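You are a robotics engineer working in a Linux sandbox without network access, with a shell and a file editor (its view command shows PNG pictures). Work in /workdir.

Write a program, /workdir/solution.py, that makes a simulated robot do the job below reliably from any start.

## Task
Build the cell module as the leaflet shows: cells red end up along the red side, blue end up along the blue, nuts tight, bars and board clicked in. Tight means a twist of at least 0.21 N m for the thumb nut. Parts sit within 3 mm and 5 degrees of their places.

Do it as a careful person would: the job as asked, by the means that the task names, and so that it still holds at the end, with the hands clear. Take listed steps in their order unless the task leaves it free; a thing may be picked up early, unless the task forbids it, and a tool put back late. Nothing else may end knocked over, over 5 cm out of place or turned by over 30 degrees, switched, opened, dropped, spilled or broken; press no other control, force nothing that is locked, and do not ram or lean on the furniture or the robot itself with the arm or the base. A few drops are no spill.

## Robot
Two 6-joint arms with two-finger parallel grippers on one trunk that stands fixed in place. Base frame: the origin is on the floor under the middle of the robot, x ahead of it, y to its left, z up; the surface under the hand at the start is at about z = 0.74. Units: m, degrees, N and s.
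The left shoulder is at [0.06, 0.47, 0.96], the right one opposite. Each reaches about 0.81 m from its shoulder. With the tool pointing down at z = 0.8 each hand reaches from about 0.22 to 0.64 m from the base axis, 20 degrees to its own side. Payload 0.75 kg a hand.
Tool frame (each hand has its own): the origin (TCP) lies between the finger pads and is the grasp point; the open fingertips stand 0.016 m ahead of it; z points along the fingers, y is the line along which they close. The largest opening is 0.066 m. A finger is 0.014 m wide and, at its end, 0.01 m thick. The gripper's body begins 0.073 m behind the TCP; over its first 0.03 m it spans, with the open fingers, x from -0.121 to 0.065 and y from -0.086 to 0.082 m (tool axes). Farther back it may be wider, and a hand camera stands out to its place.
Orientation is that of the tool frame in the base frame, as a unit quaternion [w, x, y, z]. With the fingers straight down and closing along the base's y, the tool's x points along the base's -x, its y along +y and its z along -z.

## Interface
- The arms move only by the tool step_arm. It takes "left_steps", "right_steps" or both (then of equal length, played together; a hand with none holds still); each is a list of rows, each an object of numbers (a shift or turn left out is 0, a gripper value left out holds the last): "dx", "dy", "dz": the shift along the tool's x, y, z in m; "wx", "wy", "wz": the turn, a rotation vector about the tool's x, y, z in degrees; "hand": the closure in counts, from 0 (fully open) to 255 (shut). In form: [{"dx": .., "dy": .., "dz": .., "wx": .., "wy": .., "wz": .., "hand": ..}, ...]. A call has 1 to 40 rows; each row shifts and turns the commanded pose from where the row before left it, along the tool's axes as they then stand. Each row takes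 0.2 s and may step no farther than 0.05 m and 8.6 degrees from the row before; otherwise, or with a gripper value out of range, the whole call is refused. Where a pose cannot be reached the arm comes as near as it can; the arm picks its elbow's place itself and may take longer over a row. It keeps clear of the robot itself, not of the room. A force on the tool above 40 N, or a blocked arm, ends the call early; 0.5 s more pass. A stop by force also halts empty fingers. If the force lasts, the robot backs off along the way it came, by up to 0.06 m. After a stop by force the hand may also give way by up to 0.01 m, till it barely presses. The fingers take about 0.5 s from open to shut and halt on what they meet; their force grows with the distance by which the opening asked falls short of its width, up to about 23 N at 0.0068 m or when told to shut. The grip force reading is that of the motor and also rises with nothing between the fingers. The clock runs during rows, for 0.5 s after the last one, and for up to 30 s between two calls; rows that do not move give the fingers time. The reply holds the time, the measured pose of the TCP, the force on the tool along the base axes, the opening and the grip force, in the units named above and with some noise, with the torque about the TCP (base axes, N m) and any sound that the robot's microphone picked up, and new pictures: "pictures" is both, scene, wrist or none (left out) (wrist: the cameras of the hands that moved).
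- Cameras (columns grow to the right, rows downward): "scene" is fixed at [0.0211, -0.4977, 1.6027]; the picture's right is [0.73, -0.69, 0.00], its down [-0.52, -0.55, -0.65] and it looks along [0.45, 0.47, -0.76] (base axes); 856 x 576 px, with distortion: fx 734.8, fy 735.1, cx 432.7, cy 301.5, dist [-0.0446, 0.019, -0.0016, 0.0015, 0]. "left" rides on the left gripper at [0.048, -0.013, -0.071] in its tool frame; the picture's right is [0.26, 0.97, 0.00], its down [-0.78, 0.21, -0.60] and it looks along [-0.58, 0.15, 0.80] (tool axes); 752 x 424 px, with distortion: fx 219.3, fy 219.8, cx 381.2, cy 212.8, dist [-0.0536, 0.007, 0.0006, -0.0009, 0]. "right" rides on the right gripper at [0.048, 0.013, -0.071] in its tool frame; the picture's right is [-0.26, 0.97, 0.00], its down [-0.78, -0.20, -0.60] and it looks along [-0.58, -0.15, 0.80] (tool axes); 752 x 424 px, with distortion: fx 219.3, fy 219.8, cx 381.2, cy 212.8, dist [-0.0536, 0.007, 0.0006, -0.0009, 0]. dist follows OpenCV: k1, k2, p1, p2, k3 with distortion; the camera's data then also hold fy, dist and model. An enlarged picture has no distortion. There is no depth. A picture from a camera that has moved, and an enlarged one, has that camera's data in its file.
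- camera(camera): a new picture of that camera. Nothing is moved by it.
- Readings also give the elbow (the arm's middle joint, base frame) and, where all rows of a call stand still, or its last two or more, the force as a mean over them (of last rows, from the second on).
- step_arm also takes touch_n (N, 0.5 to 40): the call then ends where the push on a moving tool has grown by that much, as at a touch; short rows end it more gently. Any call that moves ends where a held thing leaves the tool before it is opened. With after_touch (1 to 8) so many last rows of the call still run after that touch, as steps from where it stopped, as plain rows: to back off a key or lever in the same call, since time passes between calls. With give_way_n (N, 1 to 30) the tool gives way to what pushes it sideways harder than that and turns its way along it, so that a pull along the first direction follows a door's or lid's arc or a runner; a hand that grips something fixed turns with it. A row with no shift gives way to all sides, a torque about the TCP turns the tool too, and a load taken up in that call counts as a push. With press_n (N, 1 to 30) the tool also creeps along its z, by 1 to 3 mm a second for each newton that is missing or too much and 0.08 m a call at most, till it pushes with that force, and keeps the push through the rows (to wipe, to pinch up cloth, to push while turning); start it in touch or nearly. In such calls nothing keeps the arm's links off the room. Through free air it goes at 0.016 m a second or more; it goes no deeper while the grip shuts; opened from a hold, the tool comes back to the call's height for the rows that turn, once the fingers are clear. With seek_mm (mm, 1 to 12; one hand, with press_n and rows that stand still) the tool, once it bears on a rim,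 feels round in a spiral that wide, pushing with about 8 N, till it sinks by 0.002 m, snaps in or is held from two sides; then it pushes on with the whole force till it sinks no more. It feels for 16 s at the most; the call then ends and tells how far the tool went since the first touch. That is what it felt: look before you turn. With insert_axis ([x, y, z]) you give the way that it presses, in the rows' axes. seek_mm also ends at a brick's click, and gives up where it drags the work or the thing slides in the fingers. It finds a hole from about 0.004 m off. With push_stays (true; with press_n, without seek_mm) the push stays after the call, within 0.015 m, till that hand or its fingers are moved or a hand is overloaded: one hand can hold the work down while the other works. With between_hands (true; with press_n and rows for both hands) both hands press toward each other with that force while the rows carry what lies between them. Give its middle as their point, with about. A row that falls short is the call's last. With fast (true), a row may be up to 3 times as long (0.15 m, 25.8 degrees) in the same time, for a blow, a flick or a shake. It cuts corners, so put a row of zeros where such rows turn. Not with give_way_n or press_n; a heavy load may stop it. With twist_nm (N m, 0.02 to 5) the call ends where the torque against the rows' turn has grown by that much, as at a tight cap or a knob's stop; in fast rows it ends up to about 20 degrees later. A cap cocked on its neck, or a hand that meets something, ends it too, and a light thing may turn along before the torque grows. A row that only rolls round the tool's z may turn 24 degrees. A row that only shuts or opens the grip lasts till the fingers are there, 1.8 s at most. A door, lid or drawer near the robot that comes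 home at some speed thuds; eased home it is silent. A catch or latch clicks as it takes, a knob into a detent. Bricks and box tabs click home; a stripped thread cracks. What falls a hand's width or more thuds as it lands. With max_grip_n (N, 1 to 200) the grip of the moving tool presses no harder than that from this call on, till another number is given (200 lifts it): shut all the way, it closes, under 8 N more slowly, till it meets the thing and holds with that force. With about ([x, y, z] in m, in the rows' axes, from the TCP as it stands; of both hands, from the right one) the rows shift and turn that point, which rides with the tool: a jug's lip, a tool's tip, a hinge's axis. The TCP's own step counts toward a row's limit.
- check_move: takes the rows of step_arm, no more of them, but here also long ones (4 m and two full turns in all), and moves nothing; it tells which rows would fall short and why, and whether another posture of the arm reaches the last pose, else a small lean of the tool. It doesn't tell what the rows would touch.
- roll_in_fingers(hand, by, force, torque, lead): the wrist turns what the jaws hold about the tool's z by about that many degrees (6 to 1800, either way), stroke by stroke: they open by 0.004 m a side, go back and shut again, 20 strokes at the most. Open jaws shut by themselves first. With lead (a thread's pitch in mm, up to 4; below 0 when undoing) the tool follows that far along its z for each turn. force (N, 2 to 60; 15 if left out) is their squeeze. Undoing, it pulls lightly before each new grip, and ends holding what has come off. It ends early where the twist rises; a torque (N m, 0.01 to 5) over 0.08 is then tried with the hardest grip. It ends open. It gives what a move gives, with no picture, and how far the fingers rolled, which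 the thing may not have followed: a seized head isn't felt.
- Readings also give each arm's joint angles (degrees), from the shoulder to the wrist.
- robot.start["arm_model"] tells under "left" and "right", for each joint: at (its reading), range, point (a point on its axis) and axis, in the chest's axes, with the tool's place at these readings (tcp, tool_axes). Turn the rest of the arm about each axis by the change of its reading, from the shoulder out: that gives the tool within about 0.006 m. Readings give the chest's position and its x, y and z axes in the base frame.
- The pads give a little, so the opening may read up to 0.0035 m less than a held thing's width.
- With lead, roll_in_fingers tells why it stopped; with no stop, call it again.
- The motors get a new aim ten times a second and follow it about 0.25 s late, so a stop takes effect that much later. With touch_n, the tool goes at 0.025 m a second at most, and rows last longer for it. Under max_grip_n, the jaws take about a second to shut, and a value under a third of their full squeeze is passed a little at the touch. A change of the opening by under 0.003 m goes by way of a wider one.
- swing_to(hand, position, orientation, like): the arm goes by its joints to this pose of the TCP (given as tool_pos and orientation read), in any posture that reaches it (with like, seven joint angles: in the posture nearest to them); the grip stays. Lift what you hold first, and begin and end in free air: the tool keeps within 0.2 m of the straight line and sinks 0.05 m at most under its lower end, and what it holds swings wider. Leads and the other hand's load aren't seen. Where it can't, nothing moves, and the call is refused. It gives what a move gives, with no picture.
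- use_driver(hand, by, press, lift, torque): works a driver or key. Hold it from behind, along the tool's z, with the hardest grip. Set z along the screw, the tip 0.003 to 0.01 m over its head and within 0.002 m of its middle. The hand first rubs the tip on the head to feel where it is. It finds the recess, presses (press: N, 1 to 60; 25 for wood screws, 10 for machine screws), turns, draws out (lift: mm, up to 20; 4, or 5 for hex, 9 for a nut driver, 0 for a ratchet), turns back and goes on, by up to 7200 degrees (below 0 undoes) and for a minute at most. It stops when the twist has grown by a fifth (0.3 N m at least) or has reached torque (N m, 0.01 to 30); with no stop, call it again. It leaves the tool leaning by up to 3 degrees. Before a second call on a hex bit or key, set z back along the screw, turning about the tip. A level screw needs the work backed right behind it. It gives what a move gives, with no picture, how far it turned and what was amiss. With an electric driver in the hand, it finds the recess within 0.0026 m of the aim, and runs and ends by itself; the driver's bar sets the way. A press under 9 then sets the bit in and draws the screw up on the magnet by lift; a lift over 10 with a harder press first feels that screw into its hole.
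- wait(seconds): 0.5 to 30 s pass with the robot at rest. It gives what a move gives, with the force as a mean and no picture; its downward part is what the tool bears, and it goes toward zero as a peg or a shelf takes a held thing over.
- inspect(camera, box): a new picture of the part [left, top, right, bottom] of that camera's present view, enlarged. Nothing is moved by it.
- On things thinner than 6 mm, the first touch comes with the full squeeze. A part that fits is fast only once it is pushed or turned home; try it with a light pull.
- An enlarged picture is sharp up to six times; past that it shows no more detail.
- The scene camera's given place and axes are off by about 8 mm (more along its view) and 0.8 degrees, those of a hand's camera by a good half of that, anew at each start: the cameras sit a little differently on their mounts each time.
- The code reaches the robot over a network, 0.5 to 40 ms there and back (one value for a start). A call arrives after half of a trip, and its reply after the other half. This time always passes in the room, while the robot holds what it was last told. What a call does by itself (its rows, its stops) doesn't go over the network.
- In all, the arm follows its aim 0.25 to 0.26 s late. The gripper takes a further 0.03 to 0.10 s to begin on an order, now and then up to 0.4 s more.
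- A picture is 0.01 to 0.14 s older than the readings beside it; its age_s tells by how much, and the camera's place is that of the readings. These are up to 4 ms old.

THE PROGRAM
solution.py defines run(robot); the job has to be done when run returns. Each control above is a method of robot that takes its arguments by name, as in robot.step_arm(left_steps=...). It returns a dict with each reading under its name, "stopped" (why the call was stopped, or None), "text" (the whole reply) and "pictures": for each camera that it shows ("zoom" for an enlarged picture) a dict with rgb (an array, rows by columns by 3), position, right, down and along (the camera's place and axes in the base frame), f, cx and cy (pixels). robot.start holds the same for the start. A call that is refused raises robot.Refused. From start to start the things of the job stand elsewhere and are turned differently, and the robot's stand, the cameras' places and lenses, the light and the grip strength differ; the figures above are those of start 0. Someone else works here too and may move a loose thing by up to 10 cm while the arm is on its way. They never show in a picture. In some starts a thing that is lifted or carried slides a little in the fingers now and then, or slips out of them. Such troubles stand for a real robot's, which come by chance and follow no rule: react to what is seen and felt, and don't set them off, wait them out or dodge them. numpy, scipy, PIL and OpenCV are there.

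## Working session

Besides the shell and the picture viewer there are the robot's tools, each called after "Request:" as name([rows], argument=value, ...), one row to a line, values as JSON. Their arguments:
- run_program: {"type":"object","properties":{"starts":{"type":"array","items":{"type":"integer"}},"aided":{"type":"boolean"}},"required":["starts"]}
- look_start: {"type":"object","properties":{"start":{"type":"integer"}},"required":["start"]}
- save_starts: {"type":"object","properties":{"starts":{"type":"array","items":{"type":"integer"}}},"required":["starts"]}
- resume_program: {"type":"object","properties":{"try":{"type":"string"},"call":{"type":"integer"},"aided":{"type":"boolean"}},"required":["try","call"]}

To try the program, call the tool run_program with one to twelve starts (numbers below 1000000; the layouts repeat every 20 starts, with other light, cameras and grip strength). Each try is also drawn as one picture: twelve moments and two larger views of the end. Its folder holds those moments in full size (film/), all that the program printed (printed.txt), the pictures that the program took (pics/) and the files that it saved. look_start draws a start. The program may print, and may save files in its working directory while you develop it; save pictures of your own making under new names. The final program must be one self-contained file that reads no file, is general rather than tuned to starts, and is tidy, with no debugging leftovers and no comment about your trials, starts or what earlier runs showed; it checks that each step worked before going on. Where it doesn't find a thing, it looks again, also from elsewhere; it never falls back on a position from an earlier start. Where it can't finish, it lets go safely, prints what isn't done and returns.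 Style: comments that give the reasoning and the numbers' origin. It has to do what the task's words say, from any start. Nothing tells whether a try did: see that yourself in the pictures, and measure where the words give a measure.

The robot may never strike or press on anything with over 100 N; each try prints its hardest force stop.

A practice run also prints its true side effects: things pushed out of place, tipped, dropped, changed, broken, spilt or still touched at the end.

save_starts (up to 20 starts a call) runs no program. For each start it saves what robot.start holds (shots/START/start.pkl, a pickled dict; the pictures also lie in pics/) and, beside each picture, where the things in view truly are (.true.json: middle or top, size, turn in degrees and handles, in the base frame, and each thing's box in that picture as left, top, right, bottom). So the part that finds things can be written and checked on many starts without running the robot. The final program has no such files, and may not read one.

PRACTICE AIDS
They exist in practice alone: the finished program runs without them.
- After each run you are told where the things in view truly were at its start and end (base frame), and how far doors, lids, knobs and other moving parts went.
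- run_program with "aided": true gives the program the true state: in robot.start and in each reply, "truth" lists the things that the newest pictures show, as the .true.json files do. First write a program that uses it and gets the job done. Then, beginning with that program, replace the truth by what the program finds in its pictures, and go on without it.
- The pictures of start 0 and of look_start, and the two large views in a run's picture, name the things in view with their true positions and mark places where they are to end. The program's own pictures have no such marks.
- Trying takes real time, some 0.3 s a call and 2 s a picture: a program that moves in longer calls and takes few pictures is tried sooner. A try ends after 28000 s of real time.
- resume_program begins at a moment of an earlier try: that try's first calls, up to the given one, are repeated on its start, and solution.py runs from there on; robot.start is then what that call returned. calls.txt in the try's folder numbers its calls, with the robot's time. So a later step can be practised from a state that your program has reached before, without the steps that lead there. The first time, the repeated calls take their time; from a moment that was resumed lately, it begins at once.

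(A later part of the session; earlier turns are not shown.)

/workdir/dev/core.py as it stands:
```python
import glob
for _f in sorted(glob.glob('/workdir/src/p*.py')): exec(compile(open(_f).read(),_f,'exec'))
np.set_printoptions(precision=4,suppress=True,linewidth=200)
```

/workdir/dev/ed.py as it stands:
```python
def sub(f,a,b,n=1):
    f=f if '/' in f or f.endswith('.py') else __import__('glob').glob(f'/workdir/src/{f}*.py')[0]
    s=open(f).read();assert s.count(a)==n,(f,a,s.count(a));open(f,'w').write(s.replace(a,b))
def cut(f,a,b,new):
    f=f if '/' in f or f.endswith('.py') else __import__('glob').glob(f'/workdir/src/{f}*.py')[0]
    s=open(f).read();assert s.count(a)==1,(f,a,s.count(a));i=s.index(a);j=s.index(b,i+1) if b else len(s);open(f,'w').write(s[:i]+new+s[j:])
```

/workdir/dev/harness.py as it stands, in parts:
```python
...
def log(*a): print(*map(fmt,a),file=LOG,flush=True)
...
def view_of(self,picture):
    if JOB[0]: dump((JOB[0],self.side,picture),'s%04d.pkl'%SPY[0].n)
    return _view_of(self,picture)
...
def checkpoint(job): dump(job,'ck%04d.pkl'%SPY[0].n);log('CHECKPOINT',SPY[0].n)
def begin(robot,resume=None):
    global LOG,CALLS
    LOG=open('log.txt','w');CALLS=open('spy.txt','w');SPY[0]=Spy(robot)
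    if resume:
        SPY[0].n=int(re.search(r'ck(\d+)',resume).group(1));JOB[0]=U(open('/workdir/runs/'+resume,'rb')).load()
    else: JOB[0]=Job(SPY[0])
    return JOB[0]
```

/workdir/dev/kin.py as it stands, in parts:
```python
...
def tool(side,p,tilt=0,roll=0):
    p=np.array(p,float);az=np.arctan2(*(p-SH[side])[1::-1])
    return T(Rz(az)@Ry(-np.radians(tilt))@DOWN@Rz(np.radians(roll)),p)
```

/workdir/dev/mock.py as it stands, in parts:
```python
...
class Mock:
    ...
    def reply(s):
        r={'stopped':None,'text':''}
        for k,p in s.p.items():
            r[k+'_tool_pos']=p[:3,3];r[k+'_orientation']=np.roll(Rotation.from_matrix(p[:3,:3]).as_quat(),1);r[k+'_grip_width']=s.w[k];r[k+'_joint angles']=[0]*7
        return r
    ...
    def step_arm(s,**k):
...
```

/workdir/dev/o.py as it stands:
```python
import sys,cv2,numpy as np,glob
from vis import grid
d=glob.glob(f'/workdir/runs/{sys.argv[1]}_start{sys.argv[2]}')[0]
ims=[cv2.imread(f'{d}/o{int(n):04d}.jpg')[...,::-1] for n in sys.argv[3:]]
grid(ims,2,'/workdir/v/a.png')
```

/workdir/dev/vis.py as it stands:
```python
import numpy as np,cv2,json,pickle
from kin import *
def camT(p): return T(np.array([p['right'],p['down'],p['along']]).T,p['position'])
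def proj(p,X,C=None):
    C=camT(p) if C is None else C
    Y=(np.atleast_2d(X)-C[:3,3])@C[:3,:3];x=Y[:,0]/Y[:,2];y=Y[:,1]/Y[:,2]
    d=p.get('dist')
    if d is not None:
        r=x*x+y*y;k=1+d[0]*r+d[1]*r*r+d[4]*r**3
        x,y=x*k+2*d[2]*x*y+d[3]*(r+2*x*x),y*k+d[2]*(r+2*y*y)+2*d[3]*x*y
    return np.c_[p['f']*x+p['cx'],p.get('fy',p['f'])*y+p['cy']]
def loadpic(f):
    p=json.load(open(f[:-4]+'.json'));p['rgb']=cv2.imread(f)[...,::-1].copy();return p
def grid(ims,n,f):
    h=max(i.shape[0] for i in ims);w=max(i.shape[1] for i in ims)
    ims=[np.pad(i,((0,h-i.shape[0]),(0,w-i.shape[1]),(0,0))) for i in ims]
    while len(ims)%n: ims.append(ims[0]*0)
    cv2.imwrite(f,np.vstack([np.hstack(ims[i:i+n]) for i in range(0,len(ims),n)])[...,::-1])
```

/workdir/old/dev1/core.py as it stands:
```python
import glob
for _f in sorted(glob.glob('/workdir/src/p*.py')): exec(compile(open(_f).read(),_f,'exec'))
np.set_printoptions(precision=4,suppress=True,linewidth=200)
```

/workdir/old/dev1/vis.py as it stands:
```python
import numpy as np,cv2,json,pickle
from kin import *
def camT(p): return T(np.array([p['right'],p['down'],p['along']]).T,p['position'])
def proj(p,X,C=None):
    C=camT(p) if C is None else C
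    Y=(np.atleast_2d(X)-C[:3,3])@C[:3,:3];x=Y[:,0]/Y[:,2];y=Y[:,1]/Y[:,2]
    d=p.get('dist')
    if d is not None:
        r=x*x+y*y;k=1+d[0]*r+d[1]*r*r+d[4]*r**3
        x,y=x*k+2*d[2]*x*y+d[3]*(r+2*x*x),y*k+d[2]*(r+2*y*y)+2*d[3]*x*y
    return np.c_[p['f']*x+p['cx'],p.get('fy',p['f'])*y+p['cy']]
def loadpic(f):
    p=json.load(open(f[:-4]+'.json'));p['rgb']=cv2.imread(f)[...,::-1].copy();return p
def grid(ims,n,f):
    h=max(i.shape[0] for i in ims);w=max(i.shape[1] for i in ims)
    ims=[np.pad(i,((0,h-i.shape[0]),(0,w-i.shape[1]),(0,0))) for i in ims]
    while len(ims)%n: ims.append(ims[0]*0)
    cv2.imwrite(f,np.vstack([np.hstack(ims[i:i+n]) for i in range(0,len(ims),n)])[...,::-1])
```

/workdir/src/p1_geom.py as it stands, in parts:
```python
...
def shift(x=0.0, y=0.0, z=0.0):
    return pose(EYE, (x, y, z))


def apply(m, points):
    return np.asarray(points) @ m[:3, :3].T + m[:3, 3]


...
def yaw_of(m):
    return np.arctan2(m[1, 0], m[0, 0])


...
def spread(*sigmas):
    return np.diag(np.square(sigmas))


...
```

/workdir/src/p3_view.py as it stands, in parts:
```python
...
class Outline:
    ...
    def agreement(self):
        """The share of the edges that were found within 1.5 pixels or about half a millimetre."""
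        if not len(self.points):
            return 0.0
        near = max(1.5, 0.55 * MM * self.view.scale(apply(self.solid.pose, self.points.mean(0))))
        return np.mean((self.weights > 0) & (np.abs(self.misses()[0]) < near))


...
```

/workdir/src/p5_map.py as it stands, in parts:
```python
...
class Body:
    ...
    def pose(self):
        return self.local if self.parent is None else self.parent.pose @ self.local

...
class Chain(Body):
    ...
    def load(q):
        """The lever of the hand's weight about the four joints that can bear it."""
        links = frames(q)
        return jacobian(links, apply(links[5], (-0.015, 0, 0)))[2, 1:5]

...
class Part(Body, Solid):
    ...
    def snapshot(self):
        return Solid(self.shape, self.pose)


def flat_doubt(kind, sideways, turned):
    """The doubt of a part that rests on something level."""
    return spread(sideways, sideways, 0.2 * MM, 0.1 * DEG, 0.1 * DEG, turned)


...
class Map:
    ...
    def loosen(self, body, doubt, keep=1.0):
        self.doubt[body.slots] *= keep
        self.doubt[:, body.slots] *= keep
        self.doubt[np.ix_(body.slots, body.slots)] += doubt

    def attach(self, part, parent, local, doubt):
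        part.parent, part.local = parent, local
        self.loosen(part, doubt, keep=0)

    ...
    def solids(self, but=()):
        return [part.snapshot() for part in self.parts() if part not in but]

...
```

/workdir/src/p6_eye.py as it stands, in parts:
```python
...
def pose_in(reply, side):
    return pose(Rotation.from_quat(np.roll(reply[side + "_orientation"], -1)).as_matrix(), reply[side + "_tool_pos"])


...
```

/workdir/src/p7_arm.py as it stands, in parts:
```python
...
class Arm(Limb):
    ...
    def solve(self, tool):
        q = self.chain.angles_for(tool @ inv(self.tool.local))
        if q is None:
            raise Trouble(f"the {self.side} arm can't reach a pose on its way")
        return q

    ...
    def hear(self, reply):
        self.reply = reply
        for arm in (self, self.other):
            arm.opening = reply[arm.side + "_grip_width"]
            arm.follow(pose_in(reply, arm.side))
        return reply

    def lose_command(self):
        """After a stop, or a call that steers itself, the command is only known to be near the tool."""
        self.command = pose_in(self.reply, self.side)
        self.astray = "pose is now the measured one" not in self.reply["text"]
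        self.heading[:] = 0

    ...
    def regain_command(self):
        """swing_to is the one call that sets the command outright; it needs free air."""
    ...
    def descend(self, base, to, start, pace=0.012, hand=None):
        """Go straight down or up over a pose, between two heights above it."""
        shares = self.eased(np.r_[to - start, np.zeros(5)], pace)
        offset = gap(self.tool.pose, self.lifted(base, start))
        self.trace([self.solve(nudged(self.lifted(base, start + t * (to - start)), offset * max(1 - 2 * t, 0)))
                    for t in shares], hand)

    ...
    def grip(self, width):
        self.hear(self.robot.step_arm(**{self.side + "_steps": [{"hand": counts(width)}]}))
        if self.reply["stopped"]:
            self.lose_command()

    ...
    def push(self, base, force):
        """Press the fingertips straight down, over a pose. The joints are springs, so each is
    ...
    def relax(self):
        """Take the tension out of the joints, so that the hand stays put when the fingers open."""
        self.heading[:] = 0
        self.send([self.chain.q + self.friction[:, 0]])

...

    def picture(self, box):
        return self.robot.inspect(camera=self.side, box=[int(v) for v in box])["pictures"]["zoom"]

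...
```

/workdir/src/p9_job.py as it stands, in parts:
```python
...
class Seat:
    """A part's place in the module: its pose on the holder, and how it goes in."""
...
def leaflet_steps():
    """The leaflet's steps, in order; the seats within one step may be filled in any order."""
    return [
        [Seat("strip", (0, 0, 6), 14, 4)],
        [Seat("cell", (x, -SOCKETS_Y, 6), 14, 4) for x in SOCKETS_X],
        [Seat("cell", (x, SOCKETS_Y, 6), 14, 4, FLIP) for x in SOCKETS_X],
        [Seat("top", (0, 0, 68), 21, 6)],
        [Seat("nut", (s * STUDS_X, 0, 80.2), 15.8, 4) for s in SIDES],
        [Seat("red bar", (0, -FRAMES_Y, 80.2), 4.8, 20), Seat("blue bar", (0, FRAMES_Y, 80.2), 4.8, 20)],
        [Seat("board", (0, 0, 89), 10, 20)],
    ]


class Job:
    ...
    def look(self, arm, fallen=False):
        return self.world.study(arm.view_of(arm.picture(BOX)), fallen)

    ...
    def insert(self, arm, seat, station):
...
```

```bash
cd /workdir; cat runs/014_start2/log.txt | cut -c1-700; tail -32 runs/014_start2/spy.txt | cut -c1-150
```

```text
CHECKPOINT 512
512 t=0 fetch nut right 8 cost 4.362 (616.7 -232.1 749.0)
521 t=906 took nut [1.3 0.3 2.6|0.1 0.2 -0.1] 0.0285
CHECKPOINT 522
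522 t=907 deliver right 8 inf 4.293
   look#526 3 nut=1.00/0.99/0.7 
532 t=924 down 0.000459
CHECKPOINT 536
536 t=927 fetch nut right 0 cost 0.6504 (521.3 -300.0 749.2)
545 t=941 took nut [0.3 0.3 1.0|-0.1 0.1 -0.1] 0.0287
CHECKPOINT 546
546 t=942 deliver right 0 0.6502 inf
   look#550 7 nut=1.00/0.98/0.5 
   look#552 6 nut=1.00/1.01/0.6 
nut in hand [0.5 -0.3 23.3|0.0 -178.0 -0.3]
sunk [-0.1 1.8 8.0|0.1 0.4 -0.2]
   look#561 4 nut=0.53/0.74/0.5 
seen [-0.3 0.3 7.7|0.2 0.8 -0.2]
CHECKPOINT 561
  !#562 fingers rolled: 203.0 / strokes: 5 / stopped: the arm has no room for the strokes
, 0.8539] // right_orientation: [-0.023, 0.928, 0.372, 0.007] // right_ft_force: [-2.9, -0.5, -0.4] // right_ft_torque: [-0.11, -0.27, 0.07] // right_grip_width: 0.0293 // right_finger_force: 12.1 // right_joint angles: [40.1, 32.2, 0.0, 83.2, 2.5, 63.0, 175.3] // right_elbow: [0.2205, -0.3349, 1.1815] // chest position: [-0.0, -0.0001, 0.9599] // chest axes: [[1.0, 0.0, 0.0], [0.0, 1.0, 0.0], [0.0, 0.0, 1.0]] // fingers rolled: 203.0 // strokes: 5 // stopped: the arm has no room for the strokes
[40.1, 32.2, 0.0, 83.2, 2.5, 63.0, 175.3] [-0.11, -0.27, 0.07] [0.2 0.2 9.4|3.5 3.0 137.0]
   look#563 3 nut=0.56/0.84/0.5 nut=0.81/0.97/0.6 
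0.4304, -0.1512, 0.8415] // right_orientation: [-0.03, 0.931, 0.363, 0.001] // right_ft_force: [0.7, 0.1, 3.1] // right_mean force: [0.7, 0.66, 3.61] // right_ft_torque: [-0.15, 0.09, 0.04] // right_grip_width: 0.0659 // right_finger_force: 0.1 // right_joint angles: [39.4, 33.8, 0.0, 83.0, 3.7, 62.0, 175.0] // right_elbow: [0.2264, -0.3345, 1.1761] // chest position: [-0.0, -0.0001, 0.9599] // chest axes: [[1.0, 0.0, 0.0], [0.0, 1.0, 0.0], [0.0, 0.0, 1.0]] // fingers rolled: 162.0 // strokes: 4
[39.4, 33.8, 0.0, 83.0, 3.7, 62.0, 175.0] [-0.15, 0.09, 0.04] [-2.1 4.2 -1.8|-4.1 7.5 135.9]
   look#565 3 nut=0.08/0.66/1.0 
, -0.1497, 0.8448] // right_orientation: [-0.026, 0.844, 0.535, 0.002] // right_ft_force: [-1.4, -0.5, 1.7] // right_mean force: [-4.77, -3.58, 1.43] // right_ft_torque: [-0.18, 0.09, 0.05] // right_grip_width: 0.0658 // right_finger_force: 0.0 // right_joint angles: [39.5, 34.3, 0.0, 81.4, 3.3, 63.7, 153.3] // right_elbow: [0.2266, -0.3322, 1.1736] // chest position: [-0.0, -0.0001, 0.9599] // chest axes: [[1.0, 0.0, 0.0], [0.0, 1.0, 0.0], [0.0, 0.0, 1.0]] // fingers rolled: 113.0 // strokes: 3
[39.5, 34.3, 0.0, 81.4, 3.3, 63.7, 153.3] [-0.18, 0.09, 0.05] [-3.4 5.0 1.1|-4.8 6.8 158.4]
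   look#567 3 nut=0.32/0.97/1.0 
, -0.1509, 0.8412] // right_orientation: [-0.031, 0.864, 0.502, 0.005] // right_ft_force: [-1.9, -1.0, 1.1] // right_mean force: [-0.55, -0.33, 1.17] // right_ft_torque: [-0.05, -0.11, 0.05] // right_grip_width: 0.0659 // right_finger_force: 0.0 // right_joint angles: [39.3, 34.0, 0.0, 82.6, 3.9, 62.2, 157.1] // right_elbow: [0.229, -0.3308, 1.1742] // chest position: [-0.0, -0.0001, 0.9599] // chest axes: [[1.0, 0.0, 0.0], [0.0, 1.0, 0.0], [0.0, 0.0, 1.0]] // fingers rolled: 220.0 // strokes: 4
[39.3, 34.0, 0.0, 82.6, 3.9, 62.2, 157.1] [-0.05, -0.11, 0.05] [-3.4 3.9 -1.9|-3.8 6.8 154.0]
   look#569 3 nut=0.17/0.85/1.0 
  #534 t=925 step_arm r 1  [0.5186, -0.3018, 0.7675] F [-4.8, -2.1, -2.4] w 0.0355 
  #535 t=927 step_arm r 6  [0.5204, -0.3012, 0.8045] F [0.9, 0.4, -8.1] w 0.0355 
  #537 t=931 step_arm r 10  [0.5204, -0.3015, 0.9526] F [2.9, 0.6, -7.2] w 0.0355 
  #538 t=932 step_arm r 4  [0.5197, -0.3031, 0.9474] F [-11.5, -4.4, -2.2] w 0.0654 
  #539 t=934 step_arm r 5  [0.519, -0.3021, 0.8724] F [0.7, -0.3, 4.1] w 0.0654 
  #541 t=936 step_arm r 8  [0.5173, -0.3025, 0.7978] F [0.3, -0.1, 4.4] w 0.0436 
  #543 t=938 step_arm r 5  [0.5187, -0.3021, 0.7717] F [0.6, 0.9, 4.6] w 0.0436 
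  #544 t=940 step_arm r 3  [0.5191, -0.302, 0.7639] F [-10.0, -3.0, 4.6] w 0.0436 
  #545 t=941 step_arm r 1  [0.5204, -0.3014, 0.7634] F [-12.5, -4.0, 3.7] w 0.0287 
  #546 t=942 step_arm r 5  [0.521, -0.3016, 0.7922] F [2.0, 1.4, -9.3] w 0.0287 
  #547 t=945 step_arm r 10  [0.5206, -0.3021, 0.9493] F [4.3, 1.0, -7.0] w 0.0287 
  #548 t=948 step_arm r 12  [0.4258, -0.1487, 0.9488] F [13.5, 12.9, -0.9] w 0.0287 
  #549 t=949 step_arm r 3  [0.4269, -0.1491, 0.9051] F [0.7, 0.5, 4.1] w 0.0287 
  #551 t=952 step_arm r 4  [0.4267, -0.15, 0.8736] F [1.7, 2.3, 3.7] w 0.0287 
  #553 t=954 step_arm r 3  [0.4261, -0.1498, 0.8657] F [0.1, 1.4, 3.3] w 0.0287 
  #554 t=954 step_arm r 1  [0.4259, -0.1497, 0.8626] F [0.4, 1.0, 4.6] w 0.0287 
      goal 19.1 [0.0 0.3 19.0|0.3 -0.2 0.1]
  #555 t=955 step_arm r 1  [0.4264, -0.1502, 0.8599] F [-3.1, -2.9, 4.2] w 0.0287 
      goal 16.1 [0.3 0.6 16.2|-0.1 0.3 0.1]
  #556 t=956 step_arm r 1  [0.4273, -0.15, 0.8575] F [2.6, 1.1, 4.0] w 0.0287 
      goal 13.1 [-0.0 1.6 13.7|0.1 0.5 -0.2]
  #557 t=957 step_arm r 1  [0.4273, -0.1499, 0.8562] F [-1.6, -1.1, 4.3] w 0.0287 
      goal 10.1 [-0.1 1.5 12.4|0.1 0.4 -0.2]
  #558 t=957 step_arm r 1  [0.4275, -0.15, 0.8521] F [-1.6, -1.7, 4.6] w 0.0287 
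      goal 7.1 [0.1 1.7 8.2|0.0 0.2 -0.2]
  #559 t=958 step_arm r 1  [0.4276, -0.1499, 0.852] F [-3.9, -4.9, 9.6] w 0.0282 
      goal 4.1 [-0.0 1.8 8.1|-0.0 0.3 -0.2]
  #560 t=959 step_arm r 2  [0.4276, -0.1499, 0.8519] F [6.9, 5.4, 12.5] w 0.0282 
  #562 t=989 roll_in_fingers r 0 {'by': 360, 'lead': 1.25, 'torque': 0.3} [0.4274, -0.1509, 0.8539] F [-2.9, -0.5, -0.4] w 0.0293 fingers rolled: 203.
  #564 t=1057 roll_in_fingers r 0 {'by': 360, 'lead': 1.25, 'torque': 0.3} [0.4304, -0.1512, 0.8415] F [0.7, 0.1, 3.1] w 0.0659 fingers rolled: 162.0 
  #566 t=1128 roll_in_fingers r 0 {'by': 360, 'lead': 1.25, 'torque': 0.3} [0.4318, -0.1497, 0.8448] F [-1.4, -0.5, 1.7] w 0.0658 fingers rolled: 113.
  #568 t=1213 roll_in_fingers r 0 {'by': 360, 'lead': 1.25, 'torque': 0.3} [0.4316, -0.1509, 0.8412] F [-1.9, -1.0, 1.1] w 0.0659 fingers rolled: 220.
```

```bash
cd /workdir; tail -12 runs/014_start2/calls.txt | cut -c1-250; grep roll runs/014_start2/spy.txt | cut -c120-500; python dev/o.py 014 2 552 561 563 565 567 569
```

```text
558 957.3 s step_arm
559 958.0 s step_arm
560 959.0 s step_arm
561 959.0 s inspect
562 988.7 s roll_in_fingers
563 988.7 s inspect
564 1057.2 s roll_in_fingers
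565 1057.2 s inspect
566 1128.2 s roll_in_fingers
567 1128.2 s inspect
568 1213.4 s roll_in_fingers
569 1213.4 s inspect
] w 0.0293 fingers rolled: 203.0 / strokes: 5 / stopped: the arm has no room for the strokes
w 0.0659 fingers rolled: 162.0 / strokes: 4
] w 0.0658 fingers rolled: 113.0 / strokes: 3
] w 0.0659 fingers rolled: 220.0 / strokes: 4
```

View /workdir/v/a.png

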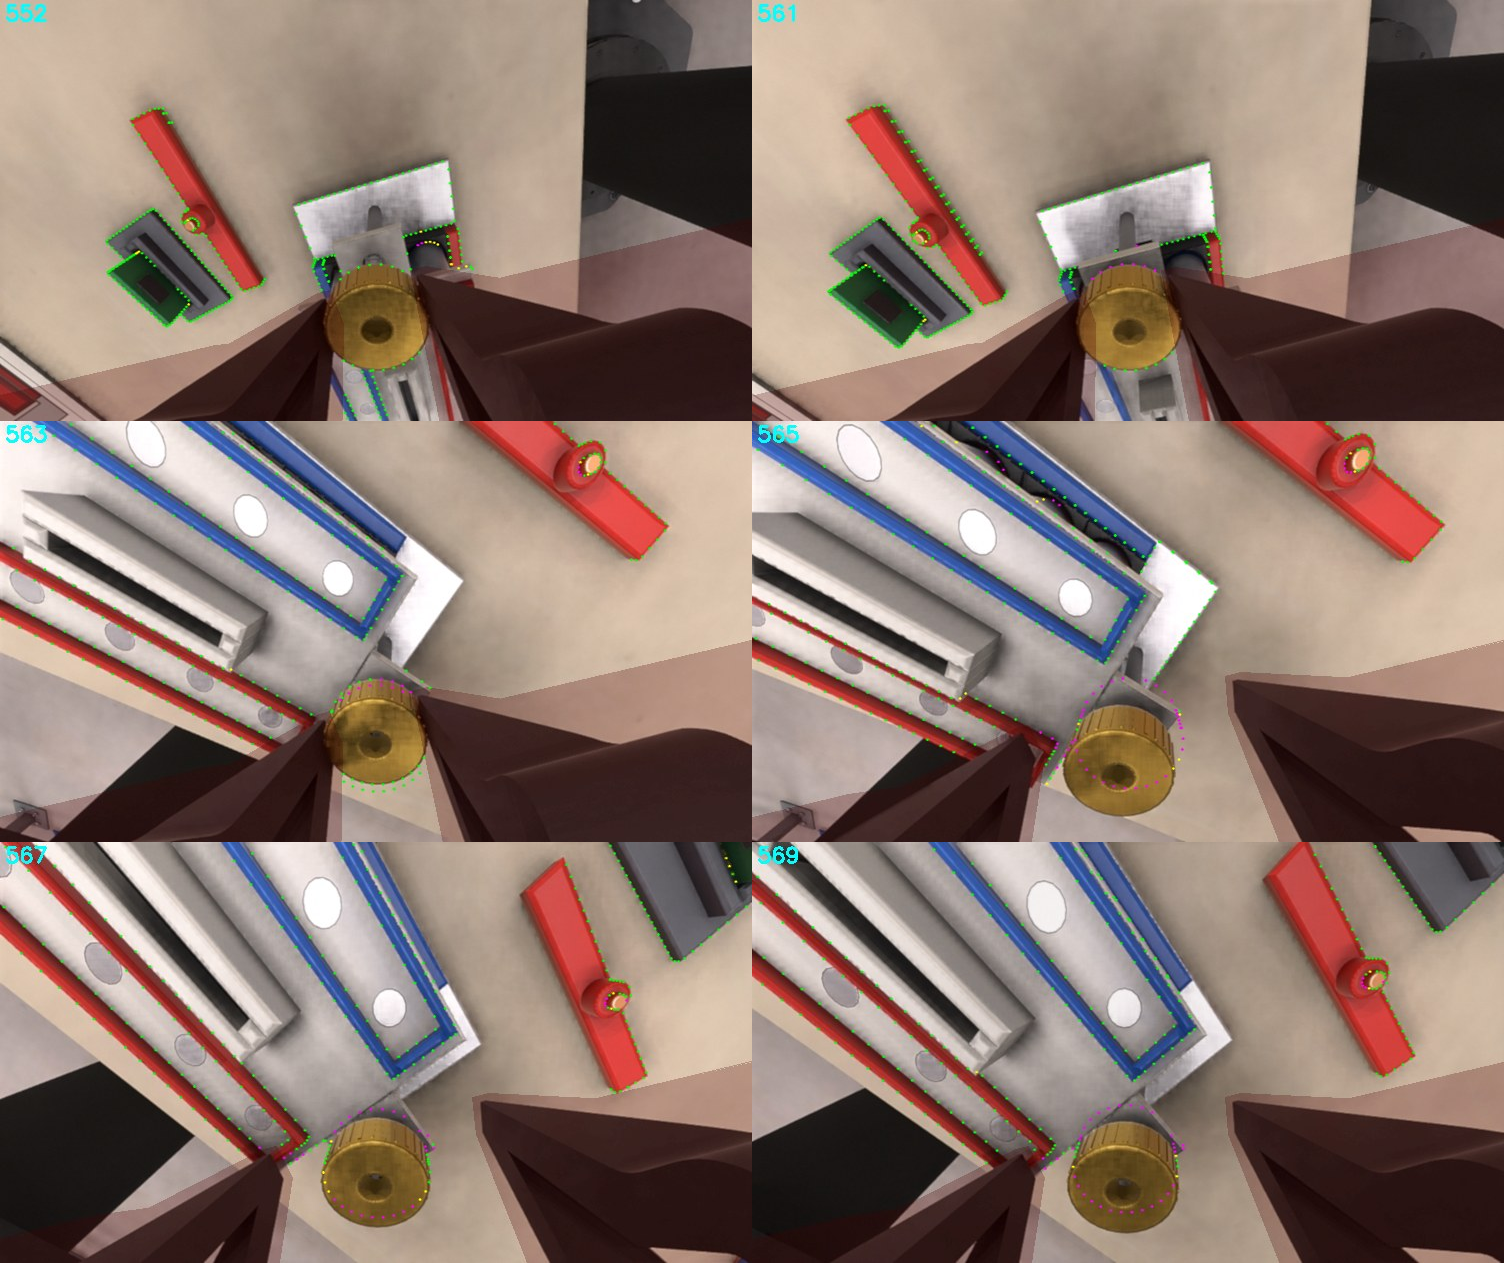

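```bash
cd /workdir; python - <<'E'
import pickle
st=pickle.load(open('shots/2/start.pkl','rb'));print(st['arm_model']['right']['range'])
E
PYTHONPATH=dev python - <<'E'
from ed import *
sub('p7','''    def picture(self, box):''','''    def roll(self, angle, pace, twist=None):
        """Turn the wrist alone, at pace a row, till the torque against it has grown by twist.
        Returns whether it was stopped."""
        count = int(abs(angle) / pace) + 1
        rows = [{"wz": angle / count / DEG}] * count
        for k in range(0, count, 40):
            self.hear(self.robot.step_arm(**{self.side + "_steps": rows[k:k + 40]}, **{"twist_nm": twist} if twist else {}))
            if self.reply["stopped"]:
                self.lose_command()
                return True
            self.command = self.command @ pose(rz(angle / count * len(rows[k:k + 40])))
        return False

    def twist(self):
        """The torque that the wrist's motor puts out, clockwise as the tool looks."""
        return -np.dot(self.reply[self.side + "_ft_torque"], pose_in(self.reply, self.side)[:3, 2])

    def picture(self, box):''')
sub('p9','''        [Seat("top", (0, 0, 68), 21, 6)],
        [Seat("nut", (s * STUDS_X, 0, 80.2), 15.8, 4) for s in SIDES],
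        [Seat("red bar", (0, -FRAMES_Y, 80.2), 4.8, 20), Seat("blue bar", (0, FRAMES_Y, 80.2), 4.8, 20)],''','''        [Seat("top", (0, 0, 68), 21, 6)],
        [Seat("nut", (s * STUDS_X, 0, 80.9), 15.8, 4) for s in SIDES],
        [Seat("red bar", (0, -FRAMES_Y, 80.9), 4.8, 20), Seat("blue bar", (0, FRAMES_Y, 80.9), 4.8, 20)],''')
E
cat > solution.py <<'E'
import sys
sys.path.insert(0,'/workdir/dev')
from harness import *
def run(robot):
    job=begin(robot,'014_start2/ck0561.pkl');R=job.robot
    try:
        arm=job.arms[1];nut=arm.held;W=job.world;H=job.holder;seat=shift(.07,0,.0809)
        log('nut on holder',gap(inv(H.pose)@nut.pose,seat))
        height=(inv(H.pose)@nut.pose)[2,3]-seat[2,3]
        arm.relax();arm.held=None;arm.grip(.04)
        W.attach(nut,H,seat@shift(z=height),spread(.2*MM,.2*MM,MM,.5*DEG,.5*DEG,.1*DEG))
        def aim(q6):
            where=pose(rz(0),nut.pose[:3,3]+(0,0,.0245))@pose(DOWN)
            return where@pose(rz(q6-arm.solve(where)[5]))
        for k in range(14):
            arm.regain_command()
            arm.descend(arm.tool.pose,.008,0,pace=.004)
            arm.roll(-150*DEG-arm.chain.q[5],20*DEG)
            W.loosen(H,flat_doubt('holder',MM,DEG));W.loosen(nut,spread(0,0,MM,0,0,0))
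            job.look(arm);height=(inv(H.pose)@nut.pose)[2,3]-seat[2,3]
            log('height %.2f'%(height*1e3),'holder',H.pose[:3,3],yaw_of(H.pose)/DEG)
            checkpoint(job)
            arm.descend(aim(-150*DEG),0,.008,pace=.004)
            log('off',gap(arm.tool.pose,aim(-150*DEG)))
            arm.grip(0);log(arm.opening,arm.twist())
            arm.push(arm.tool.pose,3);a=arm.tool.pose
            stop=arm.roll(300*DEG,(15 if height>.0025 else 6)*DEG,.12)
            log('stop',stop,arm.chain.q[5]/DEG,arm.twist(),gap(arm.tool.pose,a))
            if stop:
                for n in range(25):
                    arm.roll(.7*DEG,DEG);log('   ',arm.chain.q[5]/DEG,arm.twist(),arm.tool.pose[:3,3])
                    if arm.twist()>.55: break
            arm.relax();arm.grip(.04)
            if stop and height<.002: break
        arm.descend(arm.tool.pose,.03,0,pace=.004);W.loosen(H,flat_doubt('holder',3*MM,5*DEG));W.loosen(nut,spread(0,0,MM,0,0,0));job.look(arm)
        log('height %.2f'%((inv(H.pose)@nut.pose)[2,3]*1e3-80.9),'holder',H.pose[:3,3],yaw_of(H.pose)/DEG)
        job.steps[4][1].part=nut
        checkpoint(job)
    except Exception: log(traceback.format_exc())
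E
```

```text
[[-175.0, 175.0], [-104.0, 70.0], [0.0, 0.0], [2.0, 178.0], [-175.0, 175.0], [-105.0, 126.0], [-175.0, 175.0]]
```

Request:
resume_program(try="014_start2", call=561)

```text
start 2: the program ran to its end; ended at 1162 s after 107 calls; force stops 0; side effects: none; picture: runs/015_start2/film.png
truly, at the start (base frame, m): black cell holder middle [0.436, -0.086, 0.788], turned -93.0 degrees; round cell middle [0.378, 0.261, 0.775], turned 169.0 degrees; round cell middle [0.452, 0.225, 0.78], turned -90.0 degrees; round cell middle [0.452, 0.175, 0.78], turned -90.0 degrees; round cell middle [0.501, 0.042, 0.775], turned -5.0 degrees; round cell middle [0.653, 0.225, 0.775], turned -53.0 degrees; round cell middle [0.507, 0.225, 0.78], turned -90.0 degrees; round cell middle [0.507, 0.175, 0.78], turned -90.0 degrees; round cell middle [0.694, -0.072, 0.775], turned 160.0 degrees; cooling strip middle [0.607, 0.145, 0.762], turned -148.0 degrees; white top holder middle [0.431, -0.324, 0.756], turned -90.0 degrees; thumb nut middle [0.609, -0.034, 0.749], turned 128.0 degrees; red collector bar middle [0.522, -0.185, 0.755], turned 90.0 degrees; thumb nut middle [0.615, -0.236, 0.749], turned -76.0 degrees; blue collector bar middle [0.549, -0.418, 0.755], turned 57.0 degrees; green monitor board middle [0.569, -0.161, 0.764], turned -82.0 degrees
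truly, at the end (base frame, m): black cell holder middle [0.444, -0.1, 0.788], turned -109.0 degrees; round cell middle [0.417, -0.105, 0.781], turned 144.0 degrees; round cell middle [0.434, -0.056, 0.781], turned -22.0 degrees; round cell middle [0.425, -0.081, 0.781], turned -142.0 degrees; round cell middle [0.479, -0.071, 0.781], turned 139.0 degrees; round cell middle [0.409, -0.129, 0.781], turned -65.0 degrees; round cell middle [0.454, -0.144, 0.781], turned 150.0 degrees; cooling strip middle [0.444, -0.1, 0.768], turned -109.0 degrees; white top holder middle [0.443, -0.102, 0.832], turned -109.0 degrees; thumb nut middle [0.609, -0.034, 0.749], turned 128.0 degrees; red collector bar middle [0.522, -0.185, 0.755], turned 90.0 degrees; thumb nut middle [0.421, -0.166, 0.828], turned 64.0 degrees; blue collector bar middle [0.549, -0.418, 0.755], turned 57.0 degrees; green monitor board middle [0.569, -0.161, 0.764], turned -82.0 degrees; card stand middle [0.569, -0.161, 0.748], turned -82.0 degrees; cell rack middle [0.479, 0.201, 0.751], turned -90.0 degrees
```

```bash
cd /workdir; cat runs/015_start2/log.txt | cut -c1-400
```

```text
nut on holder [-0.3 0.3 7.0|1.3 -0.3 179.8]
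height 7.73 holder (433.7 -78.9 740.6) -93.44
CHECKPOINT 566
off [0.7 -1.2 -0.6|0.5 0.2 -0.3]
0.0289 -0.01647
stop False 149.7 -0.01535 [0.8 -1.7 -1.2|0.1 -0.5 60.2]
   look#575 3 nut=0.68/0.98/1.0 
height 6.71 holder (434.2 -79.8 740.6) -94.43
CHECKPOINT 575
off [0.3 -0.5 -0.2|0.0 -0.1 0.2]
0.0287 -0.005255
stop False 149.5 0.09736 [0.8 -2.6 -1.1|-0.4 0.5 60.2]
   look#584 3 nut=0.64/0.99/1.0 
height 5.86 holder (434.8 -81.2 740.6) -95.31
CHECKPOINT 584
off [-0.9 -0.7 -1.3|0.0 0.2 -0.1]
0.0286 0.02661
stop False 149.2 0.05076 [1.2 -4.3 -1.7|0.1 0.3 60.1]
   look#593 3 nut=0.67/0.98/1.0 
height 4.94 holder (436.7 -83.5 740.5) -97.73
CHECKPOINT 593
off [-0.5 -0.3 -1.0|-0.2 0.0 -0.1]
0.0283 0.05748
stop False 149.7 0.02255 [1.2 -4.2 -1.5|-0.3 0.6 60.1]
   look#602 3 holder=0.63/0.85/0.3 nut=0.68/0.98/1.0 
height 4.12 holder (439.8 -86.4 740.6) -101.1
CHECKPOINT 602
off [0.1 -0.7 -0.5|-0.1 0.0 -0.2]
0.0285 0.003174
stop False 149.7 0.03926 [1.9 -1.8 -1.2|-0.0 -0.1 59.9]
   look#611 3 nut=0.64/0.99/1.0 
height 2.85 holder (440.2 -87.5 740.6) -101.2
CHECKPOINT 611
off [0.1 1.1 -0.9|0.0 0.1 -0.3]
0.0283 -0.07373
stop False 150 0.02051 [0.7 -1.6 -1.1|-0.1 0.0 60.1]
   look#620 3 nut=0.63/0.97/1.0 
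height 1.73 holder (440.4 -87.8 740.6) -101.3
CHECKPOINT 620
off [0.2 -0.8 -0.3|0.0 0.0 -0.0]
0.0287 -0.006109
stop False 149.4 0.1158 [0.9 -2.4 -1.6|-0.3 0.1 60.4]
   look#630 3 nut=0.66/0.98/1.0 
height 0.76 holder (441.2 -89.1 740.7) -102.6
CHECKPOINT 630
off [0.1 -0.6 -1.1|-0.0 0.0 -0.5]
0.0282 0.06685
stop False 149.2 0.1342 [0.9 -2.8 -1.1|-0.0 0.0 60.8]
   look#640 3 nut=0.62/0.99/1.0 
height -1.34 holder (441.4 -90.9 741.0) -103.3
CHECKPOINT 640
off [-0.1 -0.5 -0.8|-0.0 0.1 0.1]
0.0285 -0.04439
stop False 148.6 0.2471 [0.7 -3.2 0.0|-0.4 0.5 61.1]
   look#650 2 top=0.43/0.71/0.6 nut=0.61/1.00/1.0 
height -1.54 holder (442.4 -93.0 741.0) -105.4
CHECKPOINT 650
off [-0.4 -0.5 -0.1|0.2 -0.1 0.1]
0.0283 0.06262
  !#654 stopped in row 22 (right hand): the torque grew by the amount asked; the commanded pose is now the measured one
stop True -37.16 0.001863 [2.4 0.7 -0.1|0.1 0.3 -113.4]
    -36.92 -0.03149 (424.9 -159.4 843.4)
    -36.36 -0.01238 (424.8 -159.3 843.4)
    -35.35 -0.02318 (424.9 -159.4 843.4)
    -34.93 -0.001646 (424.9 -159.4 843.4)
    -34.27 0.0511 (424.8 -159.4 843.5)
    -33.86 0.08682 (424.9 -159.4 843.4)
    -33.85 0.2344 (424.8 -159.4 843.5)
    -33.85 0.3407 (424.8 -159.4 843.5)
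    -33.76 0.5238 (424.8 -159.4 843.5)
    -33.76 0.576 (424.8 -159.4 843.5)
   look#668 6 top=0.64/0.79/0.5 
height -1.73 holder (444.9 -96.1 741.3) -108.7
CHECKPOINT 668
```

```bash
cd /workdir
cat > solution.py <<'E'
import sys
sys.path.insert(0,'/workdir/dev')
from harness import *
def run(robot):
    job=begin(robot,'014_start2/ck0561.pkl');R=job.robot
    try:
        arm=job.arms[1];nut=arm.held;W=job.world;H=job.holder;seat=shift(.07,0,.0809)
        height=(inv(H.pose)@nut.pose)[2,3]-seat[2,3]
        arm.relax();arm.held=None;arm.grip(.04)
        W.attach(nut,H,seat@shift(z=height),spread(.2*MM,.2*MM,MM,.5*DEG,.5*DEG,.1*DEG))
        def aim(q6):
            where=pose(rz(0),nut.pose[:3,3]+(0,0,.0245))@pose(DOWN)
            return where@pose(rz(q6-arm.solve(where)[5]))
        def peek(tag):
            v=arm.view_of(arm.picture(BOX));s=nut.snapshot()
            o,_,_=fit(v,s,spread(3*MM,3*MM,.1*MM,.2*DEG,.2*DEG,.1*DEG),W.solids(but=[nut]))
            log(tag,'q6 %.0f'%(arm.chain.q[5]/DEG),'tool',arm.tool.pose[:3,3],'nut',s.pose[:3,3],'in tool',apply(inv(arm.tool.pose),s.pose[:3,3]),o.agreement(),arm.chain.q/DEG*1e-3*0+0 if 0 else str((arm.chain.q/DEG).round(2)))
        arm.descend(arm.tool.pose,.008,0,pace=.004)
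        arm.roll(-168*DEG-arm.chain.q[5],20*DEG);job.look(arm)
        for k in range(7):
            peek('open')
            if k<6: arm.roll(56*DEG,20*DEG)
        arm.roll(-168*DEG-arm.chain.q[5],20*DEG)
        arm.descend(aim(-168*DEG),0,.008,pace=.004);peek('down');arm.grip(0);peek('shut');arm.push(arm.tool.pose,3)
        for k in range(9):
            peek('held')
            if k<8: arm.roll(42*DEG,15*DEG)
        arm.relax();peek('relaxed');arm.grip(.04);peek('open')
    except Exception: log(traceback.format_exc())
E
```

```text
(no output)
```

Request:
resume_program(try="014_start2", call=561)

```text
start 2: the program ran to its end; ended at 993 s after 45 calls; force stops 0; side effects: none; picture: runs/016_start2/film.png
truly, at the start (base frame, m): black cell holder middle [0.436, -0.086, 0.788], turned -93.0 degrees; round cell middle [0.378, 0.261, 0.775], turned 169.0 degrees; round cell middle [0.452, 0.225, 0.78], turned -90.0 degrees; round cell middle [0.452, 0.175, 0.78], turned -90.0 degrees; round cell middle [0.501, 0.042, 0.775], turned -5.0 degrees; round cell middle [0.653, 0.225, 0.775], turned -53.0 degrees; round cell middle [0.507, 0.225, 0.78], turned -90.0 degrees; round cell middle [0.507, 0.175, 0.78], turned -90.0 degrees; round cell middle [0.694, -0.072, 0.775], turned 160.0 degrees; cooling strip middle [0.607, 0.145, 0.762], turned -148.0 degrees; white top holder middle [0.431, -0.324, 0.756], turned -90.0 degrees; thumb nut middle [0.609, -0.034, 0.749], turned 128.0 degrees; red collector bar middle [0.522, -0.185, 0.755], turned 90.0 degrees; thumb nut middle [0.615, -0.236, 0.749], turned -76.0 degrees; blue collector bar middle [0.549, -0.418, 0.755], turned 57.0 degrees; green monitor board middle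 [0.569, -0.161, 0.764], turned -82.0 degrees
truly, at the end (base frame, m): black cell holder middle [0.434, -0.084, 0.788], turned -96.0 degrees; round cell middle [0.409, -0.094, 0.781], turned 156.0 degrees; round cell middle [0.414, -0.043, 0.781], turned -9.0 degrees; round cell middle [0.412, -0.069, 0.781], turned -130.0 degrees; round cell middle [0.461, -0.048, 0.781], turned 152.0 degrees; round cell middle [0.406, -0.12, 0.781], turned -52.0 degrees; cooling strip middle [0.433, -0.085, 0.768], turned -96.0 degrees; white top holder middle [0.434, -0.084, 0.824], turned -96.0 degrees; thumb nut middle [0.609, -0.034, 0.749], turned 128.0 degrees; red collector bar middle [0.522, -0.185, 0.755], turned 90.0 degrees; thumb nut middle [0.427, -0.154, 0.837], turned 8.0 degrees; blue collector bar middle [0.549, -0.418, 0.755], turned 57.0 degrees; green monitor board middle [0.569, -0.161, 0.764], turned -82.0 degrees; card stand middle [0.569, -0.161, 0.748], turned -82.0 degrees; cell rack middle [0.479, 0.201, 0.751], turned -90.0 degrees; leaflet middle [0.832, -0.049, 0.873], turned -92.0 degrees
```

```bash
cd /workdir; cat runs/016_start2/log.txt | cut -c1-400
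```

```text
open q6 -167 tool (430.4 -147.2 865.5) nut (429.1 -148.2 829.4) in tool (-2.7 1.8 36.0) 0.7692 [  40.55   30.06   84.49    1.55   61.76 -167.39]
open q6 -112 tool (430.4 -146.4 865.8) nut (429.5 -148.6 829.4) in tool (1.1 4.2 36.2) 0.7714 [  40.68   30.14   84.29    1.73   61.84 -111.97]
open q6 -56 tool (431.4 -145.6 866.5) nut (429.7 -148.6 829.4) in tool (4.8 2.4 36.9) 0.75 [ 40.68  30.31  83.87   1.72  62.03 -56.  ]
open q6 -0 tool (432.8 -145.3 866.5) nut (430.0 -148.1 829.4) in tool (5.5 -1.7 36.8) 0.7778 [40.61 30.43 83.68  1.63 61.92 -0.22]
open q6 56 tool (432.4 -146.2 866.6) nut (430.0 -148.6 829.4) in tool (1.2 -5.1 37.0) 0.7895 [40.46 30.36 83.77  1.89 62.04 55.67]
open q6 112 tool (432.3 -147.5 866.9) nut (429.9 -148.9 829.4) in tool (-2.5 -3.6 37.3) 0.8947 [ 40.41  30.12  84.11   1.7   61.86 112.05]
open q6 168 tool (430.8 -147.9 867.1) nut (429.6 -149.1 829.4) in tool (-3.5 0.9 37.5) 0.85 [ 40.48  29.93  84.4    1.78  61.87 167.78]
down q6 -168 tool (427.5 -150.3 852.5) nut (429.3 -149.0 829.4) in tool (2.3 -0.1 23.1) 0.6757 [  41.26   31.93   83.86   -0.22   62.85 -168.1 ]
shut q6 -168 tool (427.4 -150.3 852.0) nut (429.3 -148.9 829.4) in tool (2.4 -0.2 22.6) 0.5 [  41.29   32.     83.85   -0.27   62.86 -168.03]
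held q6 -168 tool (427.7 -150.1 852.0) nut (429.6 -148.8 829.4) in tool (2.3 -0.2 22.6) 0.5556 [  41.29   31.92   83.98   -0.31   62.58 -168.03]
held q6 -127 tool (427.0 -148.7 851.8) nut (429.6 -149.1 829.5) in tool (2.6 -0.0 22.4) 0.5294 [  41.48   31.84   84.17   -0.29   62.19 -126.51]
held q6 -84 tool (427.7 -147.2 851.8) nut (429.6 -149.6 829.4) in tool (3.2 0.0 22.4) 0.5714 [ 41.58  31.94  84.    -0.34  62.01 -84.19]
held q6 -42 tool (428.7 -147.1 851.7) nut (428.5 -149.7 829.4) in tool (2.7 -0.1 22.3) 0.4706 [ 41.49  32.21  83.54  -0.3   62.4  -42.34]
held q6 -1 tool (430.0 -147.9 851.6) nut (428.0 -149.0 829.4) in tool (2.4 0.5 22.2) 0.5294 [41.37 32.27 83.49 -0.48 62.33 -0.51]
held q6 41 tool (430.8 -149.3 851.4) nut (428.3 -149.1 829.4) in tool (2.6 0.0 21.9) 0.625 [41.18 32.32 83.45 -0.5  62.45 41.26]
held q6 83 tool (430.7 -151.1 851.4) nut (428.6 -149.4 829.4) in tool (2.7 -0.2 22.0) 0.6429 [41.04 32.16 83.71 -0.54 62.47 83.21]
held q6 125 tool (429.0 -152.3 850.8) nut (428.7 -149.2 829.4) in tool (3.1 -0.0 21.4) 0.4706 [ 41.02  31.98  84.15  -0.42  62.4  125.02]
held q6 168 tool (427.0 -152.1 850.6) nut (429.0 -149.4 829.4) in tool (3.3 0.0 21.2) 0.5 [ 41.2   31.75  84.59  -0.39  62.18 167.58]
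relaxed q6 168 tool (427.0 -152.2 850.7) nut (429.0 -149.5 829.4) in tool (3.3 0.0 21.2) 0.5 [ 41.19  31.6   84.85  -0.39  61.86 167.61]
open q6 168 tool (426.1 -153.0 849.6) nut (429.1 -149.4 829.3) in tool (4.6 0.2 20.3) 0.6111 [ 41.18  31.59  85.08  -0.37  61.83 167.59]
```

```bash
cd /workdir; python - <<'E'
import pickle,numpy as np
np.set_printoptions(precision=4,suppress=True)
for i in (2,0,5):
  st=pickle.load(open(f'shots/{i}/start.pkl','rb'))
  for s in('right','left'):
    m=st['arm_model'][s]
    R=np.array(m['tool_axes']).T;t=np.array(m['tcp'])
    print(s,'J7 point in tool',R.T@(np.array(m['point'][6])-t),'axis',R.T@np.array(m['axis'][6]),'tcp-read',t+st['chest position']-np.array(st[s+'_tool_pos']))
E
grep -A12 '#565' runs/016_start2/spy.txt | cut -c1-120
```

```text
right J7 point in tool [-0.    -0.    -0.095] axis [0.0009 0.     1.    ] tcp-read [ 0.      0.0001 -0.0001]
left J7 point in tool [-0.    -0.    -0.095] axis [-0.0007  0.0001 -1.    ] tcp-read [ 0.     -0.0001 -0.0001]
right J7 point in tool [ 0.      0.0001 -0.095 ] axis [ 0.0009 -0.0001  0.9999] tcp-read [-0.0002  0.0001 -0.0001]
left J7 point in tool [ 0.    -0.    -0.095] axis [-0.0007  0.     -1.    ] tcp-read [-0.0002  0.      0.0002]
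right J7 point in tool [-0.     0.    -0.095] axis [0.0008 0.     1.    ] tcp-read [0.0001 0.     0.0002]
left J7 point in tool [-0.0001  0.     -0.095 ] axis [-0.0007 -0.0001 -1.    ] tcp-read [0.0001 0.     0.    ]
  #565 t=964 step_arm r 7  [0.4292, -0.1478, 0.8653] F [5.3, 4.9, -4.0] w 0.0405 
  #568 t=966 step_arm r 3  [0.4293, -0.1473, 0.8658] F [5.7, 4.8, -4.1] w 0.0405 
  #570 t=967 step_arm r 3  [0.4292, -0.1472, 0.8661] F [7.3, 6.7, -4.4] w 0.0405 
  #572 t=968 step_arm r 3  [0.4299, -0.147, 0.8664] F [4.9, 3.8, -3.2] w 0.0405 
  #574 t=970 step_arm r 3  [0.4289, -0.1468, 0.8669] F [2.4, 3.5, -4.0] w 0.0405 
  #576 t=971 step_arm r 3  [0.4294, -0.1472, 0.8671] F [5.6, 4.1, -3.1] w 0.0405 
  #578 t=973 step_arm r 3  [0.429, -0.1473, 0.8674] F [5.7, 4.9, -3.1] w 0.0405 
  #580 t=977 step_arm r 17  [0.4296, -0.1471, 0.8677] F [0.1, 0.9, -4.5] w 0.0405 
  #581 t=978 step_arm r 3  [0.4266, -0.1497, 0.8523] F [-0.6, -1.3, 3.6] w 0.0405 
  #583 t=979 step_arm r 1  [0.4264, -0.1497, 0.8518] F [-5.7, -6.3, 2.4] w 0.0285 
  #585 t=980 step_arm r 2  [0.4264, -0.1498, 0.8518] F [9.3, 8.9, 9.5] w 0.0285 
  #587 t=982 step_arm r 3  [0.4262, -0.1491, 0.8519] F [8.4, 8.9, 7.2] w 0.0285 
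  #589 t=983 step_arm r 3  [0.4265, -0.1481, 0.8521] F [11.7, 10.7, 6.3] w 0.0285 
```

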